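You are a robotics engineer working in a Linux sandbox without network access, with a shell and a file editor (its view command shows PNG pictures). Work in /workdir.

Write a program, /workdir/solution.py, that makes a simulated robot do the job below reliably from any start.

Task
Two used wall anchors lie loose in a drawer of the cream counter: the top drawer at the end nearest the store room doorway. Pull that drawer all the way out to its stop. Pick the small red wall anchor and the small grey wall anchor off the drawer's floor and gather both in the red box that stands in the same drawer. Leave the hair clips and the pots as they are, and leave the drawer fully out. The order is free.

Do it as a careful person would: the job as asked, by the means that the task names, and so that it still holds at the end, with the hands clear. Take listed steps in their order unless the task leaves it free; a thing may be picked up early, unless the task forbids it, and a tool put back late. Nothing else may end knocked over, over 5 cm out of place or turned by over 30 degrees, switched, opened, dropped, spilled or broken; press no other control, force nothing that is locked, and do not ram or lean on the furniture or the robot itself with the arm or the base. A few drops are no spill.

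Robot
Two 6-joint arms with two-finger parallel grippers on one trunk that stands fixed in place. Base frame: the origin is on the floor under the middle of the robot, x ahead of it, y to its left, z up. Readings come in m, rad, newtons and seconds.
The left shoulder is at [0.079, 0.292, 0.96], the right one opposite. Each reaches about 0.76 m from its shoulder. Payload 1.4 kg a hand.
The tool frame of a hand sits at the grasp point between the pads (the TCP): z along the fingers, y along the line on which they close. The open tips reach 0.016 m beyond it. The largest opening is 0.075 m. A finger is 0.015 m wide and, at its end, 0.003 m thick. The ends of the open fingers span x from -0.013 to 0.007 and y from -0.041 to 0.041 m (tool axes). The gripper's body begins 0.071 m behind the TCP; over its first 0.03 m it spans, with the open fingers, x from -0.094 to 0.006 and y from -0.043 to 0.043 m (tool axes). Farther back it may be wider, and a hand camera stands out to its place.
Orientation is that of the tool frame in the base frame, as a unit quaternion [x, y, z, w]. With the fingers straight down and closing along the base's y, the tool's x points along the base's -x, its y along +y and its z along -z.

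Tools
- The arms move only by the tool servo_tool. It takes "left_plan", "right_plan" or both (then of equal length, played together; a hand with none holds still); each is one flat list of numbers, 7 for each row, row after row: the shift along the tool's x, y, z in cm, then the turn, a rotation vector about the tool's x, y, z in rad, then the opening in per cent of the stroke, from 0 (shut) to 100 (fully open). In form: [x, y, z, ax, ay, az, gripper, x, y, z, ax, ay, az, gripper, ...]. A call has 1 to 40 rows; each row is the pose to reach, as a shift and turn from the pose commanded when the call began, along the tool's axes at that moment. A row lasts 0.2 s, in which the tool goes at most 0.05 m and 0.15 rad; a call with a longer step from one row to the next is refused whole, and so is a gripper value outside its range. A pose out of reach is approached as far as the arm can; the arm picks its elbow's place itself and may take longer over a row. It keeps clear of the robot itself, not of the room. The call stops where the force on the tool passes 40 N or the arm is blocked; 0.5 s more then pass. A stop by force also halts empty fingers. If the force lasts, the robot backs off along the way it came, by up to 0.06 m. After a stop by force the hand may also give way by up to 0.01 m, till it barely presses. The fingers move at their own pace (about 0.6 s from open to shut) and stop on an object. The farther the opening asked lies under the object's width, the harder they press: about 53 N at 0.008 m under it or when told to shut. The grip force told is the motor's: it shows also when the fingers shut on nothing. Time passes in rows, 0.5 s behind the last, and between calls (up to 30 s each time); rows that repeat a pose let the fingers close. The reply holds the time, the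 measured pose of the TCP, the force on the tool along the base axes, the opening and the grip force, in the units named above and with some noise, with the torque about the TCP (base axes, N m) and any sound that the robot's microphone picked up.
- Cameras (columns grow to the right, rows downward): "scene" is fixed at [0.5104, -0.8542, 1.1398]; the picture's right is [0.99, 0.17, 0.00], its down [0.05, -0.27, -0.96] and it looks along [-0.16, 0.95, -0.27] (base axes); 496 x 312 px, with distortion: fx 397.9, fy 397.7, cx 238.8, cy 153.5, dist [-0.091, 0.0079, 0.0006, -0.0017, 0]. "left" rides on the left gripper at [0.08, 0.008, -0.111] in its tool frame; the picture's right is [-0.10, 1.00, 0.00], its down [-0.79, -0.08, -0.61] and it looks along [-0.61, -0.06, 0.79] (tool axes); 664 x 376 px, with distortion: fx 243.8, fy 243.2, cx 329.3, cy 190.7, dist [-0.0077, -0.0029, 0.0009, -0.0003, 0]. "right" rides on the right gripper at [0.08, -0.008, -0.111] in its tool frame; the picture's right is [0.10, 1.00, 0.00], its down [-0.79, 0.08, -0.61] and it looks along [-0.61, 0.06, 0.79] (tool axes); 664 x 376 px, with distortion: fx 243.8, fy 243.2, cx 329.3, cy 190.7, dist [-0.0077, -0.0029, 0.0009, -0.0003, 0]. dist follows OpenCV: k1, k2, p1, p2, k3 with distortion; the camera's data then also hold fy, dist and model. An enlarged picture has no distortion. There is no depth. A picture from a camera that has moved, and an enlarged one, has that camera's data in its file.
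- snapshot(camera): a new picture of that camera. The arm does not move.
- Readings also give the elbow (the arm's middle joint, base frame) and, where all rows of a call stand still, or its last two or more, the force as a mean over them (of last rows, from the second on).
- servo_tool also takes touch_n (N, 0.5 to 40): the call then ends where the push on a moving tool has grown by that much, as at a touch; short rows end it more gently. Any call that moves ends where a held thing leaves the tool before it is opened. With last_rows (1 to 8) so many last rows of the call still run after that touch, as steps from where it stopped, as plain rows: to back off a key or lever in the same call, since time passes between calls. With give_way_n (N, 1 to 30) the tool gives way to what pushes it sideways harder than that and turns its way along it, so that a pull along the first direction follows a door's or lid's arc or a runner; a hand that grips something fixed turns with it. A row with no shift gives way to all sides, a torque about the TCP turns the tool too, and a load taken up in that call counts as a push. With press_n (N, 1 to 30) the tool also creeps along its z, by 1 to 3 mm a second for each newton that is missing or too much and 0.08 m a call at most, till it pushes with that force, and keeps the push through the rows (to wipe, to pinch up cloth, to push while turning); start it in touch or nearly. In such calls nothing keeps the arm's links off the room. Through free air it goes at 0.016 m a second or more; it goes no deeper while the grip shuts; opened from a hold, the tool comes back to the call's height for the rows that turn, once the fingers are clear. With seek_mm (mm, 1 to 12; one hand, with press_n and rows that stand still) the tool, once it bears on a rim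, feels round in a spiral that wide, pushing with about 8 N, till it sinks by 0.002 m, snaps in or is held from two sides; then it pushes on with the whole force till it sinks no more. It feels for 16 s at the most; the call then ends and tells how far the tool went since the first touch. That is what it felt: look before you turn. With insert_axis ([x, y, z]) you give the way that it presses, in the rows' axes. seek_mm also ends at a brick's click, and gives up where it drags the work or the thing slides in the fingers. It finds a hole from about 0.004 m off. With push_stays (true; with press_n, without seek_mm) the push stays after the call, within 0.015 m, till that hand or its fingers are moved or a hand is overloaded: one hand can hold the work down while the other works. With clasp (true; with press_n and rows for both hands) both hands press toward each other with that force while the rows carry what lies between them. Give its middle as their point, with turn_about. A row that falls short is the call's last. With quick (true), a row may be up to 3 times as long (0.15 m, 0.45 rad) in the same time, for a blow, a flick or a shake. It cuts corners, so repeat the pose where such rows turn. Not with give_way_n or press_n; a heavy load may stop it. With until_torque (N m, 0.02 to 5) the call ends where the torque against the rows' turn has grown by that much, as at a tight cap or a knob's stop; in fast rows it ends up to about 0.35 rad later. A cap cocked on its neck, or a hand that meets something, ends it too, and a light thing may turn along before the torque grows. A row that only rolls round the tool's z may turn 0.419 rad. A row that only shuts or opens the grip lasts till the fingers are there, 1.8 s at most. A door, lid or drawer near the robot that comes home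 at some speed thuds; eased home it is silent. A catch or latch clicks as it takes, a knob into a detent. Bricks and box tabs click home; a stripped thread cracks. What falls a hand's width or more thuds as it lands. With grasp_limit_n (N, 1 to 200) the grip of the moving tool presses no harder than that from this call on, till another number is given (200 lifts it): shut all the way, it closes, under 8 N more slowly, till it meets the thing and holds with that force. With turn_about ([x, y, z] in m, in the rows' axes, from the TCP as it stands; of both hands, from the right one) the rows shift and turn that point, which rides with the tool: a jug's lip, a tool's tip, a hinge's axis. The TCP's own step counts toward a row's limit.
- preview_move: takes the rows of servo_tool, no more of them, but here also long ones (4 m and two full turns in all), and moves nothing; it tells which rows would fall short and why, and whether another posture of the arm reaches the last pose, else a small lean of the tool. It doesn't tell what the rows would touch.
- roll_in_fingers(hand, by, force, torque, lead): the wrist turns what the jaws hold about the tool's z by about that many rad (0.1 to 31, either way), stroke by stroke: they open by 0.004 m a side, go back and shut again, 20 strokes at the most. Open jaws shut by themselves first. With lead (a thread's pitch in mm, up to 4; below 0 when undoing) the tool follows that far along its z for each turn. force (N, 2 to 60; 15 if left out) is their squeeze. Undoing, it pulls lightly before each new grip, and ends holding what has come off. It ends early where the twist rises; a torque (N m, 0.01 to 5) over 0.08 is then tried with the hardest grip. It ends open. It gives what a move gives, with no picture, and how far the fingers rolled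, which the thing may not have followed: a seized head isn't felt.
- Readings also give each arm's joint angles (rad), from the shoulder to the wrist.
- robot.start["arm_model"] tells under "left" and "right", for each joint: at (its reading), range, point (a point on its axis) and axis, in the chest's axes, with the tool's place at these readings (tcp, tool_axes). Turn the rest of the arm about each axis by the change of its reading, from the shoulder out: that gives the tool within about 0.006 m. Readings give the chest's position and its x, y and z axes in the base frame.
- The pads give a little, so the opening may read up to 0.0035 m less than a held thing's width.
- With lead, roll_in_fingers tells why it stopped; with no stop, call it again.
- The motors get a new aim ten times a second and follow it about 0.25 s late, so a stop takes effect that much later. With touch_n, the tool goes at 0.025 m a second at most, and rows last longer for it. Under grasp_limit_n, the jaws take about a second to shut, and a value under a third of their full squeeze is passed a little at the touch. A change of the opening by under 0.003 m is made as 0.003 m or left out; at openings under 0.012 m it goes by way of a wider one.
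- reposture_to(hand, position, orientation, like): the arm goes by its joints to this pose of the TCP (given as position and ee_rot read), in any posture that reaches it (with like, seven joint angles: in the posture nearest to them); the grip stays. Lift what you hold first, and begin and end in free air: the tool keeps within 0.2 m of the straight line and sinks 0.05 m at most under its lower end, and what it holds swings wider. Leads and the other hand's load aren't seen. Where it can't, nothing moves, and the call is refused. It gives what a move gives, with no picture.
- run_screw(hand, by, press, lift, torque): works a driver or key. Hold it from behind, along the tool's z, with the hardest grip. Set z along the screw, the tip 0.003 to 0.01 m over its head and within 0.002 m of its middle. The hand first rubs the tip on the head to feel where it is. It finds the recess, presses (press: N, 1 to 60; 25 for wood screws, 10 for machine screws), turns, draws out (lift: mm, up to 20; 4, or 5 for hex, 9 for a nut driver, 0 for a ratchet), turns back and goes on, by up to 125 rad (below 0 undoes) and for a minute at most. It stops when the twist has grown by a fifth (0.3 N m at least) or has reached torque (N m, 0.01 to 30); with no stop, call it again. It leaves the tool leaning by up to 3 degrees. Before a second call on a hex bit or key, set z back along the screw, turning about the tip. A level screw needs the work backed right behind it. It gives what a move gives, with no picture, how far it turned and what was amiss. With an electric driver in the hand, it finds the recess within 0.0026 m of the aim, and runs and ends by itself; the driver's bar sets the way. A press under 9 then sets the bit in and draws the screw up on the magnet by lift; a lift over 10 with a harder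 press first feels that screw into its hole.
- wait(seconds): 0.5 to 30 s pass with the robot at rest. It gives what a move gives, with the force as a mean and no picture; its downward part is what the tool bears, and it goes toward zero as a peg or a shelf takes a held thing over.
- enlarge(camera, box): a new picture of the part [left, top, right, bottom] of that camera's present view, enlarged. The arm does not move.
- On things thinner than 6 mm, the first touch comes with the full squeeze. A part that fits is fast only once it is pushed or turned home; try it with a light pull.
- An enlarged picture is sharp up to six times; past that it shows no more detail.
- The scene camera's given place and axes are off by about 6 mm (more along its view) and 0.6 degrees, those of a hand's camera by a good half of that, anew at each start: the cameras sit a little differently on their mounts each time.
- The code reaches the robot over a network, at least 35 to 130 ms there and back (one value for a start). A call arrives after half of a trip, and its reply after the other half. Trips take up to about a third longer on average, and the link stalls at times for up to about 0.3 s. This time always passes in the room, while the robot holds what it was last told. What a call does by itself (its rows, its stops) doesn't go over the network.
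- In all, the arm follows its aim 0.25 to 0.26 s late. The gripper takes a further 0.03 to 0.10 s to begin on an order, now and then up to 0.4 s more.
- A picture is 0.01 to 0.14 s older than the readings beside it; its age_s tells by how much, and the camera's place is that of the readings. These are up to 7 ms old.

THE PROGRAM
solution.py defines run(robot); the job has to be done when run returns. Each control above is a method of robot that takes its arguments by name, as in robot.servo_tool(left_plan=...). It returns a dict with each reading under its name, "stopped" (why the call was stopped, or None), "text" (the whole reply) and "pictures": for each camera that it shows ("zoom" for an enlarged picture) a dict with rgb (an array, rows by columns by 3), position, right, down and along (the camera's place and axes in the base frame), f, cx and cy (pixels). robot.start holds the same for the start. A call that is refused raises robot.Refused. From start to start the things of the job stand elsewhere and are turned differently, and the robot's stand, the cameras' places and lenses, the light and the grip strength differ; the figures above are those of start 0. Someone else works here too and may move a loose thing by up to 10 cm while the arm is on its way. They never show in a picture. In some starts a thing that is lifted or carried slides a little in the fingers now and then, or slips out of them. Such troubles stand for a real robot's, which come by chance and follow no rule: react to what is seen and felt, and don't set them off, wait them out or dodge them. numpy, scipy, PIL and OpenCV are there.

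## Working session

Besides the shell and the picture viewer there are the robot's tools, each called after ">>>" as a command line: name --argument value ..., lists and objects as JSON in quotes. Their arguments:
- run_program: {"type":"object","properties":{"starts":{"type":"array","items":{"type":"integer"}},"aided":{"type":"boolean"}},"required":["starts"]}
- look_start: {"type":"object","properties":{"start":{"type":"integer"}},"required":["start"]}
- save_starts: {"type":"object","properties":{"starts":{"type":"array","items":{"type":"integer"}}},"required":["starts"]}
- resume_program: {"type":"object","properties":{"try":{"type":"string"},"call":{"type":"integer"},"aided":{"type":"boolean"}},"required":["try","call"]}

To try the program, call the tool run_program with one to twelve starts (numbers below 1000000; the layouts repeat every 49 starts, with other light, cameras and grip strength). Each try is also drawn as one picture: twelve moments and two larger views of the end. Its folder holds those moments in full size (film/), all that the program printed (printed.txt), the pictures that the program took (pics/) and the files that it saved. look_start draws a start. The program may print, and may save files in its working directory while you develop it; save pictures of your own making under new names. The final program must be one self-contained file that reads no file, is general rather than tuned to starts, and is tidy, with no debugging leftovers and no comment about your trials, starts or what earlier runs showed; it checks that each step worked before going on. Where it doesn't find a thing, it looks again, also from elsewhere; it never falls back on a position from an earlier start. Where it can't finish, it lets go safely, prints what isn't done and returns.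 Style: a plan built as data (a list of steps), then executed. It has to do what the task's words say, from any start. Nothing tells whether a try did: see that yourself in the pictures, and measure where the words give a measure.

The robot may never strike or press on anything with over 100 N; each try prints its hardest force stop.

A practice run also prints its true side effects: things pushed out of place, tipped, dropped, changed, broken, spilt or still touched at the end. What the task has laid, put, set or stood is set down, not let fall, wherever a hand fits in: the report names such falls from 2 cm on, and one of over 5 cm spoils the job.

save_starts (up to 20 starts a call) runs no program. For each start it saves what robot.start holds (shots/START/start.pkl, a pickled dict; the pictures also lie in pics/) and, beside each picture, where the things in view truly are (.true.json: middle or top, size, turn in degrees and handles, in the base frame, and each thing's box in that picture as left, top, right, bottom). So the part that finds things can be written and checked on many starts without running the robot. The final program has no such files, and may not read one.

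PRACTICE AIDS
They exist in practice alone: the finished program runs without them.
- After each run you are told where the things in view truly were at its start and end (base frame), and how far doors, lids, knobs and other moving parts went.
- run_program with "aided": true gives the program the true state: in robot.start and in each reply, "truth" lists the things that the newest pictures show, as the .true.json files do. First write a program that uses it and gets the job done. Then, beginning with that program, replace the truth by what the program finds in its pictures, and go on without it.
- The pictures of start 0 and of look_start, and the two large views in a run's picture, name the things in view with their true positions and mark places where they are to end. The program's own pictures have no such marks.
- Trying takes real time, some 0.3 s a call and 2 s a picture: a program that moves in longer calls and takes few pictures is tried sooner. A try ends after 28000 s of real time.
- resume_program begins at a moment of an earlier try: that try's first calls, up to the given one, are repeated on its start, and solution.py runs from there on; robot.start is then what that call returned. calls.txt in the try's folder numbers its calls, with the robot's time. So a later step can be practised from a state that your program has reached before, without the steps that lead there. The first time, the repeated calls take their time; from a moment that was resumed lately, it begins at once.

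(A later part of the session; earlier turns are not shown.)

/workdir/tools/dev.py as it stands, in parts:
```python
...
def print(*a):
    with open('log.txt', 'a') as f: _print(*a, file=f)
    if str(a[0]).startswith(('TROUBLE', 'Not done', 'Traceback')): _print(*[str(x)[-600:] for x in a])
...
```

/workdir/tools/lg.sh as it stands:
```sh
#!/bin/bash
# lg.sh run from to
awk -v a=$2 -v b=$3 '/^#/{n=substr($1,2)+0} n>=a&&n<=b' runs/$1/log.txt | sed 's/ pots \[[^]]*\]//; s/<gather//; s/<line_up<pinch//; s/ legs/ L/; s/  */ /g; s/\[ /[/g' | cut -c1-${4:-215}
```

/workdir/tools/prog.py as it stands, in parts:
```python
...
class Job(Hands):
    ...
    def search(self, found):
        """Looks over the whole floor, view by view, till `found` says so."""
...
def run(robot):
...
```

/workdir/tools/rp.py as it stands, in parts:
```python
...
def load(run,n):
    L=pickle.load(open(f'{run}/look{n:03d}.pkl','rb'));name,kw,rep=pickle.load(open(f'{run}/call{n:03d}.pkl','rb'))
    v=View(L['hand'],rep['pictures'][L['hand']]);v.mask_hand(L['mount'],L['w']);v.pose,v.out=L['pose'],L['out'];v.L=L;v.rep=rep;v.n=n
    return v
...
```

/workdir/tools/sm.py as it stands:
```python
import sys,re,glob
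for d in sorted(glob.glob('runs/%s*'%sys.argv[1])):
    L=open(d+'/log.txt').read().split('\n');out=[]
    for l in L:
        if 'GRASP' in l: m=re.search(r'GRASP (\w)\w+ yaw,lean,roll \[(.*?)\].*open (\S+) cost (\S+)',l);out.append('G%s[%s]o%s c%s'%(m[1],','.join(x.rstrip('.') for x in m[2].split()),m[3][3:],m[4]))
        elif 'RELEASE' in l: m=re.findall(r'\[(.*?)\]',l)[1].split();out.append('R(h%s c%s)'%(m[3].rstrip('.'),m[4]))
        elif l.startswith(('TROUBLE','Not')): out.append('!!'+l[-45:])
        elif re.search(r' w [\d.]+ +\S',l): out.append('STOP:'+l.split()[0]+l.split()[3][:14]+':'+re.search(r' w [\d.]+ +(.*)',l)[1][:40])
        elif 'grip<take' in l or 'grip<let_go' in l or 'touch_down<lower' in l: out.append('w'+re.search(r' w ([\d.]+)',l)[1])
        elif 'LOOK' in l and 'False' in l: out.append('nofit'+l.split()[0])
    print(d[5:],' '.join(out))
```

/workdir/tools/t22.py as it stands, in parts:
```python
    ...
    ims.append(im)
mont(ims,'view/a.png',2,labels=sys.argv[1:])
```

View /workdir/runs/017_start1023/film.png

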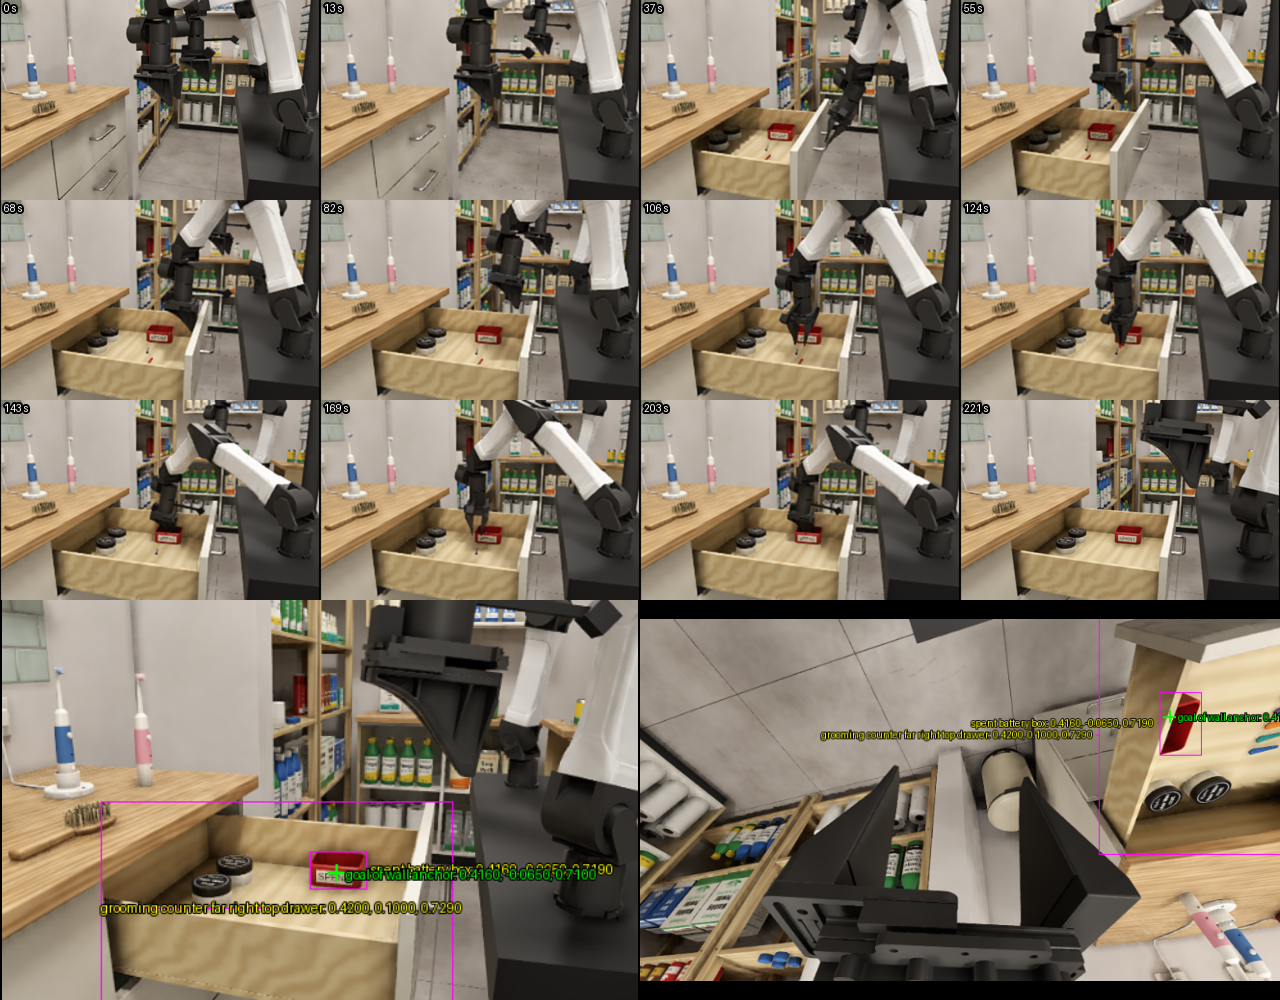

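```bash
cd /workdir; cat > tools/endpic.py <<'E'
# endpic.py run... : the last two pictures of each run
import sys,glob,cv2,numpy as np
rows=[]
for r in sys.argv[1:]:
    P=sorted(p for p in glob.glob('runs/%s/pics/*.png'%r) if 'scene' not in p)[-2:]
    ims=[cv2.imread(p) for p in P]
    cv2.putText(ims[0],r,(5,20),0,.6,(0,255,255),2);rows.append(np.hstack(ims))
cv2.imwrite('view/a.png',np.vstack(rows))
E
python tools/endpic.py 017_start1023 017_start1016
```

```text
(no output)
```

View /workdir/view/a.png

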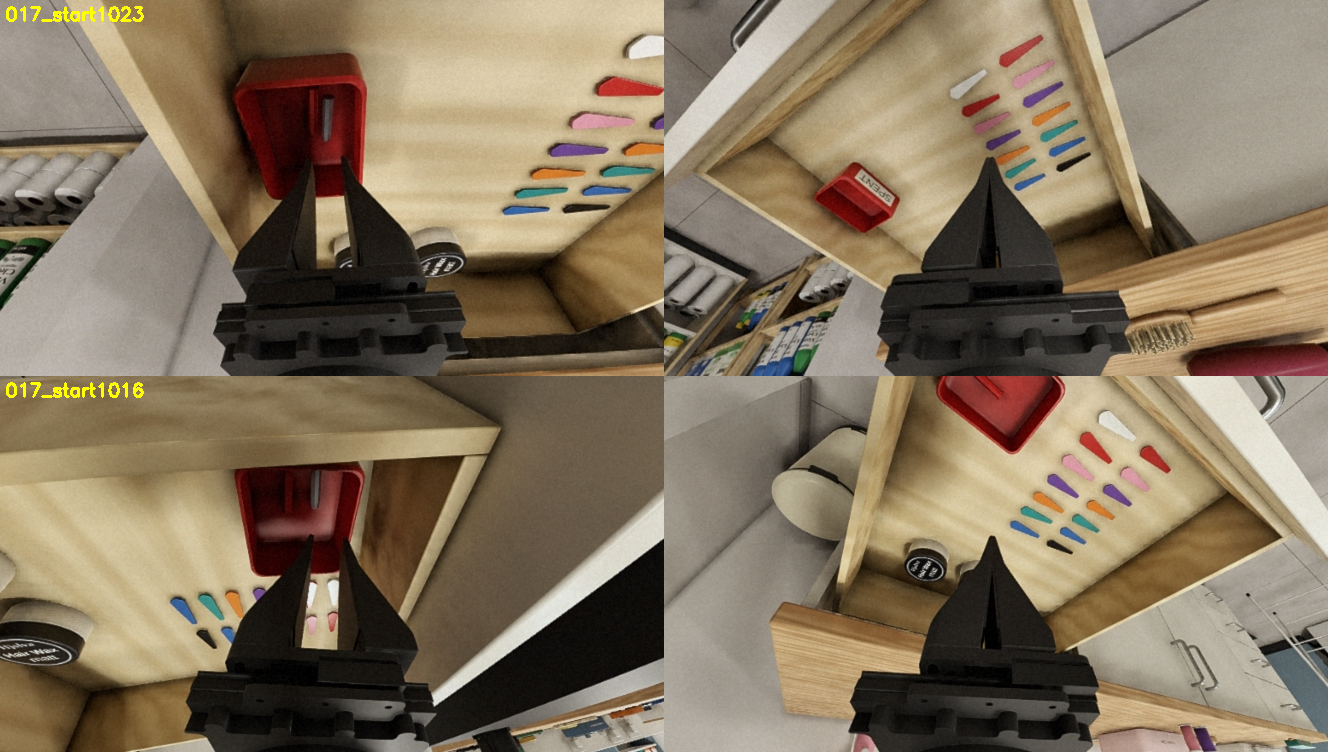

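```bash
cd /workdir; cat > tools/mv.py <<'E'
import sys,re,glob,numpy as np
for d in sorted(glob.glob('runs/01[0-9]*')+glob.glob('runs/02*')):
    try: L=open(d+'/log.txt').read().split('\n')
    except: continue
    last={};ev=[]
    for l in L:
        if 'LOOK' not in l: continue
        for k,x,y,n in re.findall(r'(box|red|grey)\((-?\d+) (-?\d+) y\d+( n\d+)?',l):
            p=np.array([int(x),int(y)])
            if k in last and np.hypot(*(p-last[k]))>12: ev.append((l.split()[0],k,list(map(int,last[k])),list(map(int,p))))
            last[k]=p
    if ev: print(d,ev)
E
python tools/mv.py
```

```text
runs/010_start15 [('#64', 'grey', [329, -192], [317, -191]), ('#66', 'grey', [317, -191], [368, -166]), ('#69', 'grey', [368, -166], [329, -195])]
runs/010_start3 [('#46', 'box', [145, -142], [157, -138])]
runs/010_start7 [('#82', 'box', [120, -130], [108, -147]), ('#108', 'box', [108, -147], [122, -130]), ('#126', 'box', [105, -139], [122, -130]), ('#128', 'box', [122, -130], [110, -135]), ('#154', 'box', [104, -137], [122, -130]), ('#173', 'grey', [284, -201], [271, -210])]
runs/012_start7 [('#55', 'box', [114, -132], [83, -92]), ('#80', 'box', [86, -103], [112, -133]), ('#95', 'box', [109, -132], [122, -130]), ('#137', 'grey', [280, -192], [300, -233]), ('#149', 'grey', [300, -233], [509, 209])]
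runs/012_start8 [('#31', 'box', [108, -158], [96, -159])]
runs/015_start16 [('#57', 'box', [196, -75], [186, -83])]
runs/015_start7 [('#69', 'grey', [268, -198], [106, 55])]
runs/016_start1008 [('#42', 'grey', [441, -153], [335, -127]), ('#78', 'box', [161, -155], [149, -157])]
runs/017_start1015 [('#58', 'grey', [262, -82], [256, -71])]
```

>>> run_program --starts '[1027,1028,1029,1030,1031,1032,1033,1034,1035,1049,1053]' --aided true

```text
start 1027: the program ran to its end; ended at 258 s after 83 calls; force stops 0; side effects: none; picture: runs/018_start1027/film.png
truly, at the start (base frame, m): grooming counter far right top drawer middle [0.759, 0.05, 0.729], slid to 0.0 (shut 0.0, open 0.39); hair brush middle [0.66, 0.262, 0.895], turned -88.0 degrees
truly, at the end (base frame, m): grooming counter far right top drawer middle [0.37, 0.05, 0.729], slid to 0.3894 (shut 0.0, open 0.39); wall anchor middle [0.318, 0.013, 0.703], turned 100.0 degrees; spent battery box middle [0.314, 0.009, 0.719], turned -160.0 degrees; wall anchor middle [0.341, 0.007, 0.703], turned 106.0 degrees; hair clip middle [0.294, 0.213, 0.699], turned -90.0 degrees; hair clip middle [0.325, 0.215, 0.699], turned -91.0 degrees; hair clip middle [0.354, 0.215, 0.699], turned -91.0 degrees; hair clip middle [0.384, 0.214, 0.699], turned -90.0 degrees; hair clip middle [0.413, 0.214, 0.699], turned -91.0 degrees; hair clip middle [0.293, 0.138, 0.699], turned -87.0 degrees
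truly, parts that move: grooming counter far right top drawer slides from 0 (shut) to 390 (open) mm: 0 at the start, 0 to 390 on the way, 389.4 at the end; pink toothbrush button slides from 0 (shut) to 3 (open) mm: -0 at the start, -0 to -0 on the way, -0 at the end; grooming counter far right second drawer slides from 0 (shut) to 390 (open) mm: 0 at the start, 0 to 0 on the way, 0 at the end; hair dryer switch slides from 0 (shut) to 28 (open) mm: -0 at the start, -0 to -0 on the way, -0 at the end; blue toothbrush button slides from 0 (shut) to 3 (open) mm: -0 at the start, -0 to -0 on the way, -0 at the end

start 1028: the program ran to its end; ended at 234 s after 76 calls; force stops 0; side effects: none; picture: runs/018_start1028/film.png
truly, at the start (base frame, m): grooming counter far right top drawer middle [0.759, 0.1, 0.729], slid to 0.0 (shut 0.0, open 0.39); hair brush middle [0.66, 0.312, 0.895], turned -88.0 degrees; electric toothbrush middle [0.74, 0.0, 0.988], turned -90.0 degrees
truly, at the end (base frame, m): grooming counter far right top drawer middle [0.37, 0.1, 0.729], slid to 0.3891 (shut 0.0, open 0.39); wall anchor middle [0.272, 0.003, 0.703], turned 81.0 degrees; spent battery box middle [0.298, -0.01, 0.719], turned 171.0 degrees; wall anchor middle [0.313, -0.014, 0.703], turned 82.0 degrees; hair clip middle [0.278, 0.263, 0.699], turned -90.0 degrees; hair clip middle [0.309, 0.265, 0.699], turned -91.0 degrees; hair clip middle [0.338, 0.265, 0.699], turned -91.0 degrees; hair clip middle [0.368, 0.264, 0.699], turned -90.0 degrees; hair clip middle [0.278, 0.188, 0.699], turned -87.0 degrees; hair clip middle [0.398, 0.264, 0.699], turned -91.0 degrees; hair clip middle [0.308, 0.187, 0.699], turned -95.0 degrees; hair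 clip middle [0.338, 0.187, 0.699], turned -92.0 degrees; hair clip middle [0.427, 0.265, 0.699], turned -92.0 degrees; hair clip middle [0.368, 0.188, 0.699], turned -92.0 degrees; hair clip middle [0.458, 0.264, 0.699], turned -88.0 degrees; hair clip middle [0.399, 0.188, 0.699], turned -91.0 degrees
truly, parts that move: grooming counter far right top drawer slides from 0 (shut) to 390 (open) mm: 0 at the start, 0 to 390 on the way, 389.1 at the end; grooming counter far right second drawer slides from 0 (shut) to 390 (open) mm: 0 at the start, 0 to 0 on the way, 0 at the end; pink toothbrush button slides from 0 (shut) to 3 (open) mm: -0 at the start, -0 to -0 on the way, -0 at the end

start 1029: the program ran to its end; ended at 288 s after 88 calls; force stops 0; side effects: none; picture: runs/018_start1029/film.png
truly, at the start (base frame, m): grooming counter far right top drawer middle [0.809, 0.05, 0.729], slid to 0.0 (shut 0.0, open 0.39); hair brush middle [0.71, 0.262, 0.895], turned -88.0 degrees; electric toothbrush middle [0.79, -0.05, 0.988], turned -90.0 degrees
truly, at the end (base frame, m): grooming counter far right top drawer middle [0.419, 0.05, 0.729], slid to 0.39 (shut 0.0, open 0.39); wall anchor middle [0.357, -0.026, 0.703], turned 126.0 degrees; spent battery box middle [0.368, -0.036, 0.719], turned 126.0 degrees; wall anchor middle [0.387, -0.05, 0.703], turned 41.0 degrees; hair clip middle [0.371, 0.213, 0.699], turned -90.0 degrees; hair clip middle [0.402, 0.215, 0.699], turned -91.0 degrees
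truly, parts that move: grooming counter far right top drawer slides from 0 (shut) to 390 (open) mm: 0 at the start, 0 to 390 on the way, 390 at the end; grooming counter far right second drawer slides from 0 (shut) to 390 (open) mm: 0 at the start, 0 to 0 on the way, 0 at the end; pink toothbrush button slides from 0 (shut) to 3 (open) mm: -0 at the start, -0 to -0 on the way, -0 at the end
TROUBLE put the grey anchor in the box - the anchor is not in sight

start 1030: the program ran to its end; ended at 258 s after 82 calls; force stops 0; side effects: none; picture: runs/018_start1030/film.png
truly, at the start (base frame, m): grooming counter far right top drawer middle [0.859, 0.1, 0.729], slid to 0.0 (shut 0.0, open 0.39)
truly, at the end (base frame, m): grooming counter far right top drawer middle [0.47, 0.1, 0.729], slid to 0.3897 (shut 0.0, open 0.39); wall anchor middle [0.461, 0.001, 0.703], turned -95.0 degrees; spent battery box middle [0.467, 0.0, 0.719], turned 0.0 degrees; wall anchor middle [0.442, 0.003, 0.703], turned -91.0 degrees; hair clip middle [0.398, 0.263, 0.699], turned -90.0 degrees; hair clip middle [0.429, 0.265, 0.699], turned -91.0 degrees; hair clip middle [0.458, 0.265, 0.699], turned -91.0 degrees; hair clip middle [0.398, 0.188, 0.699], turned -87.0 degrees
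truly, parts that move: grooming counter far right top drawer slides from 0 (shut) to 390 (open) mm: 0 at the start, 0 to 390 on the way, 389.7 at the end; grooming counter far right second drawer slides from 0 (shut) to 390 (open) mm: 0 at the start, 0 to 0 on the way, 0 at the end; pink toothbrush button slides from 0 (shut) to 3 (open) mm: -0 at the start, -0 to -0 on the way, -0 at the end

start 1031: the program ran to its end; ended at 241 s after 78 calls; force stops 0; side effects: none; picture: runs/018_start1031/film.png
truly, at the start (base frame, m): grooming counter far right top drawer middle [0.759, 0.0, 0.729], slid to 0.0 (shut 0.0, open 0.39); hair brush middle [0.66, 0.212, 0.895], turned -88.0 degrees; electric toothbrush middle [0.74, -0.1, 0.988], turned -90.0 degrees
truly, at the end (base frame, m): grooming counter far right top drawer middle [0.37, 0.0, 0.729], slid to 0.3895 (shut 0.0, open 0.39); wall anchor middle [0.294, -0.147, 0.703], turned -131.0 degrees; spent battery box middle [0.282, -0.143, 0.719], turned -37.0 degrees; wall anchor middle [0.261, -0.137, 0.703], turned 29.0 degrees
truly, parts that move: grooming counter far right top drawer slides from 0 (shut) to 390 (open) mm: 0 at the start, 0 to 390 on the way, 389.5 at the end; grooming counter far right second drawer slides from 0 (shut) to 390 (open) mm: 0 at the start, 0 to 0 on the way, 0 at the end; pink toothbrush button slides from 0 (shut) to 3 (open) mm: -0 at the start, -0 to -0 on the way, -0 at the end

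start 1032: the program ran to its end; ended at 255 s after 84 calls; force stops 0; side effects: none; picture: runs/018_start1032/film.png
truly, at the start (base frame, m): grooming counter far right top drawer middle [0.859, 0.05, 0.729], slid to 0.0 (shut 0.0, open 0.39); hair brush middle [0.76, 0.262, 0.895], turned -88.0 degrees
truly, at the end (base frame, m): grooming counter far right top drawer middle [0.469, 0.05, 0.729], slid to 0.39 (shut 0.0, open 0.39); wall anchor middle [0.399, -0.096, 0.703], turned -112.0 degrees; spent battery box middle [0.41, -0.089, 0.719], turned 77.0 degrees; wall anchor middle [0.412, -0.106, 0.703], turned -103.0 degrees
truly, parts that move: grooming counter far right top drawer slides from 0 (shut) to 390 (open) mm: 0 at the start, 0 to 390 on the way, 390 at the end; grooming counter far right second drawer slides from 0 (shut) to 390 (open) mm: 0 at the start, 0 to 0 on the way, 0 at the end; pink toothbrush button slides from 0 (shut) to 3 (open) mm: -0 at the start, -0 to -0 on the way, -0 at the end

start 1033: the program ran to its end; ended at 319 s after 85 calls; force stops 0; side effects: countera was not taken as far as it goes; picture: runs/018_start1033/film.png
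truly, at the start (base frame, m): grooming counter far right top drawer middle [0.678, 0.325, 0.729], slid to 0.0 (shut 0.0, open 0.39); hair brush middle [0.457, 0.405, 0.895], turned -43.0 degrees; hair roller middle [0.092, 0.757, 0.912], turned -135.0 degrees; hair dryer middle [0.565, 0.618, 0.918], turned -45.0 degrees; hair roller middle [0.269, 0.856, 0.938], turned -135.0 degrees; hair roller middle [0.035, 0.813, 0.912], turned -135.0 degrees; heated roller set middle [0.191, 0.884, 0.912], turned -45.0 degrees; hair roller middle [0.233, 0.891, 0.938], turned -135.0 degrees; roller set lid middle [0.204, 0.897, 0.974], turned to -0.0 degrees (shut 0.0, open 105.0); hair roller middle [0.198, 0.926, 0.938], turned -135.0 degrees
truly, at the end (base frame, m): grooming counter far right top drawer middle [0.463, 0.11, 0.729], slid to 0.3044 (shut 0.0, open 0.39); wall anchor middle [0.467, 0.001, 0.703], turned -60.0 degrees; spent battery box middle [0.473, -0.01, 0.719], turned 120.0 degrees; wall anchor middle [0.64, 0.129, 0.7], turned -45.0 degrees; hair brush middle [0.457, 0.405, 0.895], turned -43.0 degrees; hair dryer middle [0.565, 0.618, 0.918], turned -45.0 degrees; hair clip middle [0.404, 0.203, 0.699], turned -47.0 degrees; hair clip middle [0.427, 0.224, 0.699], turned -43.0 degrees; hair clip middle [0.385, 0.182, 0.699], turned -46.0 degrees; hair clip middle [0.364, 0.161, 0.699], turned -45.0 degrees; hair clip middle [0.342, 0.14, 0.699], turned -46.0 degrees; hair clip middle [0.321, 0.12, 0.699], turned -46.0 degrees; hair clip middle [0.301, 0.096, 0.699], turned -45.0 degrees; hair clip middle [0.481, 0.171, 0.699], turned -45.0 degrees; hair clip middle [0.459, 0.147, 0.699], turned -40.0 degrees; hair clip middle [0.439, 0.129,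 0.699], turned -46.0 degrees
truly, parts that move: grooming counter far right top drawer slides from 0 (shut) to 390 (open) mm: 0 at the start, 0 to 304.8 on the way, 304.4 at the end; roller set lid turns from 0 (shut) to 105 (open) degrees: -0 at the start, -0 to -0 on the way, -0 at the end; pink toothbrush button slides from 0 (shut) to 3 (open) mm: -0 at the start, -0 to -0 on the way, -0 at the end; grooming counter far right second drawer slides from 0 (shut) to 390 (open) mm: 0 at the start, 0 to 0 on the way, 0 at the end; blue toothbrush button slides from 0 (shut) to 3 (open) mm: -0 at the start, -0 to -0 on the way, -0 at the end
TROUBLE bring the drawer to its stop - the robot's own frame stands in the drawer's way
TROUBLE bring the drawer to its stop - the robot's own frame stands in the drawer's way
TROUBLE put the grey anchor in the box - there is no room to take the anchor
TROUBLE put the grey anchor in the box - there is no room to take the anchor
TROUBLE put the grey anchor in the box - there is no room to take the anchor
TROUBLE put the grey anchor in the box - there is no room to take the anchor
TROUBLE put the grey anchor in the box - there is no room to take the anchor
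TROUBLE bring the drawer to its stop - the robot's own frame stands in the drawer's way
TROUBLE bring the drawer to its stop - the robot's own frame stands in the drawer's way
TROUBLE bring the drawer to its stop - the robot's own frame stands in the drawer's way
TROUBLE put the grey anchor in the box - there is no room to take the anchor
TROUBLE put the grey anchor in the box - there is no room to take the anchor
TROUBLE put the grey anchor in the box - there is no room to take the anchor
TROUBLE put the grey anchor in the box - there is no room to take the anchor
TROUBLE put the grey anchor in the box - there is no room to take the anchor
Not done: bring the drawer to its stop (the robot's own frame stands in the drawer's way)
Not done: put the grey anchor in the box (there is no room to take the anchor)

start 1034: the program ran to its end; ended at 265 s after 82 calls; force stops 0; side effects: none; picture: runs/018_start1034/film.png
truly, at the start (base frame, m): grooming counter far right top drawer middle [0.759, 0.05, 0.729], slid to 0.0 (shut 0.0, open 0.39); hair brush middle [0.66, 0.262, 0.895], turned -88.0 degrees
truly, at the end (base frame, m): grooming counter far right top drawer middle [0.37, 0.05, 0.729], slid to 0.3893 (shut 0.0, open 0.39); wall anchor middle [0.361, 0.049, 0.703], turned 63.0 degrees; spent battery box middle [0.358, 0.038, 0.719], turned 63.0 degrees; wall anchor middle [0.336, 0.015, 0.703], turned 156.0 degrees; hair clip middle [0.326, 0.213, 0.699], turned -90.0 degrees; hair clip middle [0.357, 0.215, 0.699], turned -91.0 degrees; hair clip middle [0.386, 0.215, 0.699], turned -91.0 degrees; hair clip middle [0.416, 0.214, 0.699], turned -90.0 degrees; hair clip middle [0.326, 0.138, 0.699], turned -87.0 degrees
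truly, parts that move: grooming counter far right top drawer slides from 0 (shut) to 390 (open) mm: 0 at the start, 0 to 390 on the way, 389.3 at the end; grooming counter far right second drawer slides from 0 (shut) to 390 (open) mm: 0 at the start, 0 to 0 on the way, 0 at the end

start 1035: the program ran to its end; ended at 228 s after 72 calls; force stops 0; side effects: none; picture: runs/018_start1035/film.png
truly, at the start (base frame, m): grooming counter far right top drawer middle [0.809, 0.05, 0.729], slid to 0.0 (shut 0.0, open 0.39); hair brush middle [0.71, 0.262, 0.895], turned -88.0 degrees
truly, at the end (base frame, m): grooming counter far right top drawer middle [0.42, 0.05, 0.729], slid to 0.3897 (shut 0.0, open 0.39); wall anchor middle [0.327, -0.054, 0.703], turned 110.0 degrees; spent battery box middle [0.332, -0.063, 0.719], turned -58.0 degrees; wall anchor middle [0.344, -0.08, 0.703], turned -99.0 degrees
truly, parts that move: grooming counter far right top drawer slides from 0 (shut) to 390 (open) mm: 0 at the start, 0 to 390 on the way, 389.7 at the end; grooming counter far right second drawer slides from 0 (shut) to 390 (open) mm: 0 at the start, 0 to 0 on the way, 0 at the end; pink toothbrush button slides from 0 (shut) to 3 (open) mm: -0 at the start, -0 to -0 on the way, -0 at the end; blue toothbrush button slides from 0 (shut) to 3 (open) mm: -0 at the start, -0 to -0 on the way, -0 at the end

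start 1049: the program ran to its end; ended at 309 s after 75 calls; force stops 0; side effects: countera was not taken as far as it goes; picture: runs/018_start1049/film.png
truly, at the start (base frame, m): grooming counter far right top drawer middle [0.678, -0.042, 0.729], slid to 0.0 (shut 0.0, open 0.39); pink toothbrush button middle [0.584, -0.089, 0.975], slid to -0.0 (shut 0.0, open 0.003); electric toothbrush middle [0.594, -0.099, 0.988], turned -135.0 degrees; hair brush middle [0.758, 0.179, 0.895], turned -133.0 degrees
truly, at the end (base frame, m): grooming counter far right top drawer middle [0.463, 0.173, 0.729], slid to 0.3044 (shut 0.0, open 0.39); spent battery box middle [0.31, 0.135, 0.719], turned 21.0 degrees; wall anchor middle [0.434, -0.055, 0.7], turned 25.0 degrees; hair clip middle [0.384, 0.27, 0.699], turned -132.0 degrees; hair clip middle [0.437, 0.323, 0.699], turned -135.0 degrees; pink toothbrush button middle [0.584, -0.089, 0.975], slid to -0.0 (shut 0.0, open 0.003); hair clip middle [0.405, 0.249, 0.699], turned -140.0 degrees; electric toothbrush middle [0.594, -0.099, 0.988], turned -135.0 degrees; hair clip middle [0.46, 0.303, 0.699], turned -136.0 degrees
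truly, parts that move: grooming counter far right top drawer slides from 0 (shut) to 390 (open) mm: 0 at the start, 0 to 304.8 on the way, 304.4 at the end; pink toothbrush button slides from 0 (shut) to 3 (open) mm: -0 at the start, -0 to -0 on the way, -0 at the end; blue toothbrush button slides from 0 (shut) to 3 (open) mm: -0 at the start, -0 to -0 on the way, -0 at the end; grooming counter far right second drawer slides from 0 (shut) to 390 (open) mm: 0 at the start, 0 to 0 on the way, 0 at the end
TROUBLE bring the drawer to its stop - the robot's own frame stands in the drawer's way
TROUBLE bring the drawer to its stop - the robot's own frame stands in the drawer's way
TROUBLE put the grey anchor in the box - there is no room to take the anchor
TROUBLE put the grey anchor in the box - there is no room to take the anchor
TROUBLE put the grey anchor in the box - there is no room to take the anchor
TROUBLE put the grey anchor in the box - there is no room to take the anchor
TROUBLE put the grey anchor in the box - there is no room to take the anchor
TROUBLE bring the drawer to its stop - the robot's own frame stands in the drawer's way
TROUBLE bring the drawer to its stop - the robot's own frame stands in the drawer's way
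TROUBLE bring the drawer to its stop - the robot's own frame stands in the drawer's way
TROUBLE put the grey anchor in the box - there is no room to take the anchor
TROUBLE put the grey anchor in the box - there is no room to take the anchor
TROUBLE put the grey anchor in the box - there is no room to take the anchor
TROUBLE put the grey anchor in the box - there is no room to take the anchor
TROUBLE put the grey anchor in the box - there is no room to take the anchor
Not done: bring the drawer to its stop (the robot's own frame stands in the drawer's way)
Not done: put the grey anchor in the box (there is no room to take the anchor)

start 1053: the program ran to its end; ended at 227 s after 76 calls; force stops 0; side effects: none; picture: runs/018_start1053/film.png
truly, at the start (base frame, m): grooming counter far right top drawer middle [0.809, 0.05, 0.729], slid to 0.0 (shut 0.0, open 0.39); hair brush middle [0.71, 0.262, 0.895], turned -88.0 degrees
truly, at the end (base frame, m): grooming counter far right top drawer middle [0.42, 0.05, 0.729], slid to 0.3897 (shut 0.0, open 0.39); wall anchor middle [0.445, 0.048, 0.703], turned -113.0 degrees; spent battery box middle [0.442, 0.037, 0.719], turned -113.0 degrees; wall anchor middle [0.422, 0.013, 0.703], turned 156.0 degrees
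truly, parts that move: grooming counter far right top drawer slides from 0 (shut) to 390 (open) mm: 0 at the start, 0 to 390 on the way, 389.7 at the end; grooming counter far right second drawer slides from 0 (shut) to 390 (open) mm: 0 at the start, 0 to 0 on the way, 0 at the end; pink toothbrush button slides from 0 (shut) to 3 (open) mm: -0 at the start, -0 to -0 on the way, -0 at the end
```

View /workdir/runs/018_start1033/film.png

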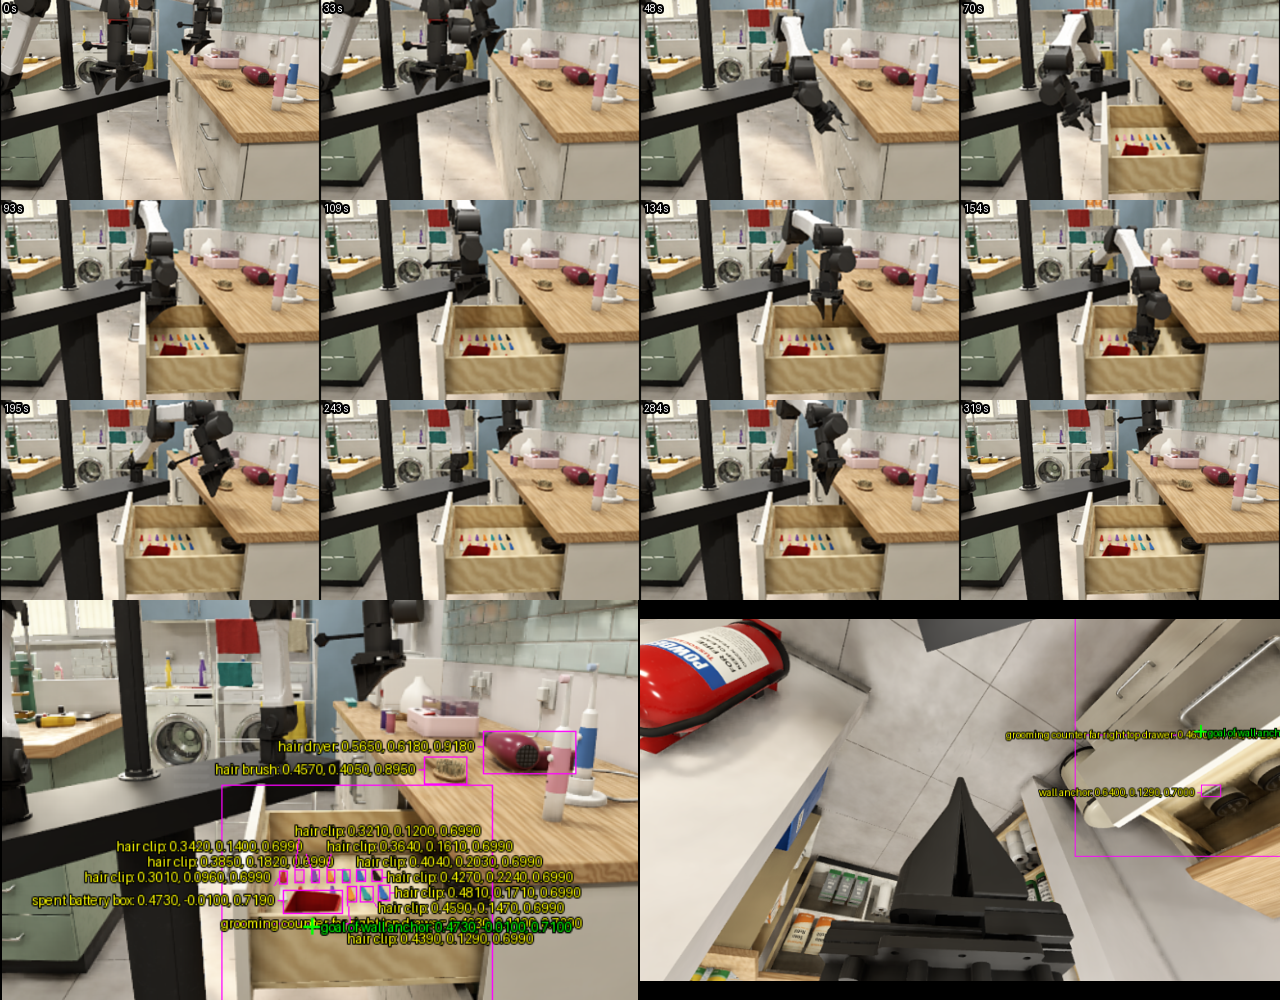

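```bash
cd /workdir; python tools/sm.py 018 | cut -c1-260; tools/lg.sh 018_start1029 66 200 | grep LOOK | cut -c1-170;  tools/lg.sh 018_start1033 14 34 | grep -v "settle<\|travel<" | cut -c1-200; tools/lg.sh 018_start1049 20 34 | grep -v "settle<\|travel<" | cut -c1-200
```

```text
018_start1027 Gr[0,10,0]o28 c0.23 w15.2 w7.6 R(h2 c0.8) w7.6 w17.7 Gr[0,5,0]o28 c0.18 w14.7 w7.6 R(h2 c0.9) w7.6 w17.7
018_start1028 Gl[180,0,0]o28 c0.23 w15.1 w7.7 R(h2 c1.1) w7.6 w17.6 Gl[180,10,0]o28 c0.21 w15.6 w7.6 R(h2 c0.6) w7.6 w17.6
018_start1029 Gl[180,10,0]o28 c0.23 w15.0 w7.7 R(h2 c0.5) w7.7 w17.5 Gl[180,15,0]o28 c0.22 w14.5 w7.5 R(h2 c1.4) w7.5 w17.5 !!nchor in the box - the anchor is not in sight
018_start1030 Gl[180,20,0]o28 c0.30 Gl[180,20,0]o28 c0.15 w15.0 w7.5 R(h2 c0.6) w7.5 w17.5 Gl[180,30,-20]o2 c4.18 w13.5 w6.7 R(h2 c0.9) w6.7 w17.7
018_start1031 Gl[180,20,0]o28 c0.35 w15.1 w7.6 R(h9 c1.) w7.6 w17.6 Gl[170,40,-8]o28 c1.88 w15.5 w7.6 R(h9 c1.1) R(h9 c0.7) w7.6 w17.6
018_start1032 Gl[180,30,4]o28 c0.66 w15.0 w7.6 R(h2 c0.5) w7.6 w17.6 Gr[0,5,-8]o28 c0.86 Gr[0,10,-8]o28 c0.70 w14.1 w6.7 R(h2 c1.5) w6.6 w17.6
018_start1033 nofit#4 !! robot's own frame stands in the drawer's way !! robot's own frame stands in the drawer's way Gl[180,10,0]o28 c0.20 w15.0 w7.7 R(h2 c0.5) w7.7 w17.6 !!the box - there is no room to take the anchor !!the box - there is no room to take th
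018_start1034 Gl[180,10,0]o28 c0.43 w14.3 w7.8 R(h2 c0.5) w8.1 w17.9 Gr[0,0,0]o28 c0.46 w15.1 w8.1 R(h2 c1.5) w8.1 w17.9
018_start1035 Gl[180,10,0]o28 c0.21 w15.1 w7.6 R(h2 c0.7) w7.6 w17.6 Gr[180,0,-8]o28 c0.80 w14.6 w7.4 R(h9 c2.2) w6.8 w17.8
018_start1049 nofit#5 nofit#9 !! robot's own frame stands in the drawer's way !! robot's own frame stands in the drawer's way Gl[180,25,4]o28 c0.50 w15.0 w7.5 R(h9 c1.) w7.5 w17.5 !!the box - there is no room to take the anchor !!the box - there is no room to 
018_start1053 Gl[180,30,0]o28 c0.85 w15.2 w7.6 R(h2 c0.7) w7.6 w17.6 Gl[180,10,0]o28 c0.19 w16.0 w7.6 R(h2 c1.3) w7.6 w17.6
#67 LOOK l True 122/122 chi2 step [2.2 -0.6 0.6] [-0.3 -0.1 0.5] out 389.6 box(162 -86 y125) grey(179 14 y118 n1) TRUE out 389.9 w(155 -78 703 y126) s(163 -86 719 y126) w
#74 LOOK l True 125/125 chi1 step [0.7 -0.1 0.8] [-0.2 -0.1 0.2] out 389.6 box(163 -86 y125) grey(179 14 y118 n1) TRUE out 390.0 w(152 -76 703 y126) s(163 -86 719 y126) w
#76 LOOK l True 223/248 chi2 step [-0.4 0.7 -0.4] [-0.4 0.3 -0.1] out 389.4 box(163 -86 y125) TRUE out 390.0 w(152 -76 703 y126) s(163 -86 719 y126) w(182 -100 703 y41) 3
#78 LOOK l True 248/273 chi1 step [1.2 0.2 -0.3] [-0.1 -0.2 -0. ] out 389.5 box(161 -84 y122) TRUE out 390.0 w(152 -76 703 y126) s(163 -86 719 y126) w(182 -100 703 y41) 3
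#80 LOOK l True 209/219 chi1 step [1.2 -0.3 1. ] [0.1 0.2 0.2] out 389.6 box(161 -84 y122) TRUE out 390.0 2.4s
#83 LOOK r True 229/246 chi2 step [1.6 -2.9 -2.8] [0. -0.1 0.1] out 389.5 box(163 -88 y125) TRUE out 390.0 w(152 -76 703 y126) s(163 -86 719 y126) w(182 -100 703 y41) 3.5
#85 LOOK r True 223/256 chi4 step [2. 1.6 -0.4] [0. 0.2 -0.5] out 389.2 box(163 -87 y125) TRUE out 390.0 w(152 -76 703 y126) s(163 -86 719 y126) w(182 -100 703 y41) 3.5s
#87 LOOK r True 258/298 chi2 step [-2.1 0.6 0.4] [0.2 -0.2 0.2] out 389.0 box(161 -88 y127) TRUE out 390.0 w(152 -76 703 y126) s(163 -86 719 y126) w(182 -100 703 y41) 3.5
#15 t56 l grip<pull_handle L1 at [2. -0.8 772.9] lag [0.5 -0.1 6. ] 1.1d F [-4.2 2.4 2.3] w 10.2 
#16 t64 l pull_handle L1 at [-248.4 -0.8 775.3] lag [21.8 -0.8 4.3] 4.9d F [-0.1 7.9 0.6] w 10.2 
#17 t66 l pull_handle L1 at [2.1 -0.8 775.8] lag [2.1 -0. 0.6] 0.5d F [-0.3 0.3 0.2] w 10.2 
#18 t68 l grip<pull_handle L1 at [2. -0.8 775.8] lag [2. 0. 0.6] 0.5d F [-0.7 1.9 0.2] w 38.2 
#19 t70 l back_off<pull_handle L1 at [-11.9 2. 803.6] lag [3.2 2.6 -8.4] 0.9d F [0.3 -0.5 -1. ] w 38.2 
#20 LOOK l True 120/166 chi7 step [0.9 -2. 2.6] [0.3 0.5 0.4] out 242.0 TRUE out 245.4 w(353 -110 700 y90) 2.4s
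#23 LOOK l True 306/314 chi7 step [-2.2 0.4 -1.9] [-0.3 0.2 0.4] out 243.3 box(133 -91 y76) TRUE out 245.4 w(237 -51 700 y68) s(137 -91 719 y75) w(353 -110 700 y90) 3.1s
#26 t94 l draw_to_stop L1 at [51.4 1.5 816.2] lag [12.5 1.5 -4.8] 1.8d F [5.7 0. -0.9] w 0.0 
#27 t96 l draw_to_stop L1 at [38.4 2.2 816. ] lag [14.5 2.2 -5. ] 2.0d F [3.8 1.8 -0.7] w 0.0 
#28 t98 l draw_to_stop L1 at [23.2 2.2 816.1] lag [14.3 2.2 -4.9] 2.1d F [6.3 0.1 -0.8] w 0.0 
#29 t100 l draw_to_stop L1 at [8.3 2.1 815.5] lag [14.4 2.1 -5.5] 2.2d F [5.9 -0.8 0.5] w 0.0 
#30 t102 l draw_to_stop L1 at [-2.1 2.1 815.4] lag [19. 2.1 -5.6] 2.8d F [7.8 0. -0.7] w 0.0 
#31 t105 l draw_to_stop L1 at [-1.7 2.1 815.8] lag [34.4 2.1 -5.2] 5.3d F [7.6 5.3 -1.8] w 0.0 
#32 t109 l back_off<draw_to_stop L2 at [89.1 3.1 888.3] lag [-1.8 1. -7.5] 1.0d F [0.3 -0.5 -1.9] w 0.0 
#33 LOOK l True 303/316 chi5 step [-2.4 -0.3 -0.4] [-0. 0.1 0.1] out 302.3 box(133 -91 y75) TRUE out 304.7 w(237 -51 700 y68) s(137 -91 719 y75) w(353 -110 700 y90) 2.9s
TROUBLE bring the drawer to its stop - the robot's own frame stands in the drawer's way
TROUBLE bring the drawer to its stop - the robot's own frame stands in the drawer's way
#20 t56 l back_off<pull_handle L1 at [-16.2 0.4 809. ] lag [-1.6 -2.8 -4.1] 0.8d F [0.7 -0.6 -2.8] w 38.2 
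#21 LOOK l True 135/187 chi9 step [-0.4 -3.8 0.4] [0.2 -1. -0.3] out 276.8 TRUE out 277.9 2.3s
#23 LOOK l True 280/315 chi3 step [-1.1 1. 0.9] [0.1 0.8 -0.2] out 276.8 box(130 -133 y67) red(244 -112 y136 n1) TRUE out 277.9 w(245 -111 700 y136) s(133 -135 719 y66) w(356 -182 700 y70) 3.5s
#26 t78 l draw_to_stop L1 at [57. -1.9 818.6] lag [13.6 -1.9 -2.4] 1.8d F [4.6 -4.2 -0.8] w 0.0 
#27 t80 l draw_to_stop L1 at [43.7 -2.1 818.4] lag [15.3 -2.1 -2.6] 2.2d F [4.6 -3.6 -1.7] w 0.0 
#28 t82 l draw_to_stop L1 at [30.8 -1.8 818.3] lag [17.4 -1.8 -2.7] 2.9d F [5.4 -4.5 -1.4] w 0.0 
#29 t84 l draw_to_stop L1 at [32. -1.9 818.9] lag [33.6 -1.9 -2.1] 6.4d F [5.9 -8.7 -1.9] w 0.0 
#30 t89 l back_off<draw_to_stop L2 at [89.3 -3.1 893.7] lag [-2.2 -1.2 -5.2] 0.9d F [0.4 0.3 -2.2] w 0.0 
#31 LOOK l True 277/305 chi1 step [-0.1 0.6 -0.4] [0.2 0.1 0.1] out 303.9 box(129 -133 y67) red(244 -112 y137 n2) grey(356 -186 y77 n1) TRUE out 304.8 w(245 -111 700 y136) s(133 -135 719 y66) w(356 -1
TROUBLE bring the drawer to its stop - the robot's own frame stands in the drawer's way
TROUBLE bring the drawer to its stop - the robot's own frame stands in the drawer's way
 GRASP left yaw,lean,roll [180. 25. 4.] off 0.0 open 0.028 cost 0.50 z 714.5 1.2s
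#33 LOOK l True 166/179 chi3 step [-0.4 -0.5 -3.6] [0.1 0.3 -0.1] out 304.1 box(131 -133 y67) red(244 -110 y136 n3) grey(356 -182 y75 n2) TRUE out 304.7 w(245 -111 700 y136) s(133 -135 719 y66) w(356 
```

```bash
cd /workdir; cat > tools/mv2.py <<'E'
import sys,re,glob,numpy as np,collections
first=collections.defaultdict(list)
for d in sorted(glob.glob('runs/01[0-9]*')+glob.glob('runs/02*')):
    try: L=open(d+'/log.txt').read().split('\n')
    except: continue
    st=int(re.search(r'start(\d+)',d)[1]);floor=[];box=[]
    for l in L:
        if 'TRUE' not in l: continue
        for k,x,y,z,a in re.findall(r'([ws])\((-?\d+) (-?\d+) (\d+) y(\d+)',l.split('TRUE')[1]):
            p=np.array([int(x),int(y)]);S=box if k=='s' else floor
            if (k=='s' or int(z)<=701) and all(np.hypot(*(p-q))>5 for q in S): S.append(p)
    if floor: first[st%49].append((d[5:],sorted(tuple(map(int,p)) for p in floor),[tuple(map(int,p)) for p in box]))
for k in sorted(first):
    v=first[k];seen=[]
    for x in v:
        if not any(len(x[1])==len(s[1]) and len(x[2])==len(s[2]) and np.abs(np.r_[x[1],x[2]]-np.r_[s[1],s[2]]).max()<6 for s in seen): seen.append(x)
    if len(seen)>1 or len(seen[0][1])!=2 or len(seen[0][2])!=1: print(k,seen)
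E
python tools/mv2.py | cut -c1-420
python - <<'E'
import cv2,pickle,numpy as np
ims=[]
for r,n in (('018_start1029',67),('015_start7',69),('016_start1008',28),('016_start1008',30)):
    name,kw,rep=pickle.load(open(f'runs/{r}/call{n:03d}.pkl','rb'))
    if name=='snapshot': ims.append(list(rep['pictures'].values())[0]['rgb'][...,::-1])
cv2.imwrite('view/a.png',np.hstack(ims[:2]))
E
tools/lg.sh 016_start1008 20 44 | grep LOOK | cut -c1-200
```

```text
7 [('010_start7', [(234, -60), (267, -197), (271, -207), (277, -198), (283, -200)], [(123, -128)]), ('012_start7', [(234, -60), (268, -197), (274, -198), (281, -197), (284, -192)], [(123, -128)]), ('013_start7', [(234, -60), (267, -197), (274, -198), (280, -198), (286, -198)], [(123, -128)]), ('014_start7', [(234, -60), (267, -197)], [(123, -128)])]
15 [('010_start15', [(276, -128), (327, -190)], [(136, -126), (131, -127)]), ('013_start15', [(277, -128), (327, -190)], [(136, -126)])]
#27 LOOK l True 295/308 chi1 step [-1.2 -0.1 -0.4] [0.1 0.1 0. ] out 389.1 box(147 -155 y162) red(241 -62 y170 n1) grey(441 -153 y150 n1) TRUE out 390.0 w(240 -61 700 y170) s(151 -156 719 y162) w(331 
#29 LOOK l True 249/259 chi1 step [0.2 1.2 0.6] [0. -0. 0.] out 388.7 box(151 -155 y163) red(243 -62 y169 n2) grey(441 -153 y150 n1) TRUE out 390.0 w(240 -61 700 y170) s(151 -156 719 y162) w(331 -129 
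#31 LOOK l True 175/186 chi1 step [1. 0.1 1.7] [-0. 0.1 0. ] out 388.7 box(151 -155 y163) red(243 -62 y170 n3) grey(441 -153 y150 n1) TRUE out 390.0 w(240 -61 700 y170) s(151 -156 719 y162) w(331 -129
#33 LOOK l True 105/126 chi5 step [0.5 0.3 -2.4] [0.2 0.2 0.2] out 388.6 box(147 -155 y163) red(240 -60 y170 n4) grey(441 -153 y150 n1) TRUE out 390.0 w(240 -61 700 y170) s(151 -156 719 y162) w(331 -1
#36 LOOK l True 47/62 chi0 step [-0.1 -0.4 0.5] [-0.1 0.1 0.1] out 388.6 box(148 -155 y162) red(242 -61 y170 n5) grey(441 -153 y150 n1) TRUE out 390.0 w(240 -61 700 y170) s(151 -156 719 y162) 3.5s
#42 LOOK l True 213/251 chi8 step [-0.9 2.6 1.9] [0.2 -0.7 -0.6] out 388.4 box(150 -156 y162) grey(335 -127 y73 n1) TRUE out 389.9 w(128 -157 779 y58) s(151 -156 719 y162) w(331 -129 700 y75) 3.6s
```

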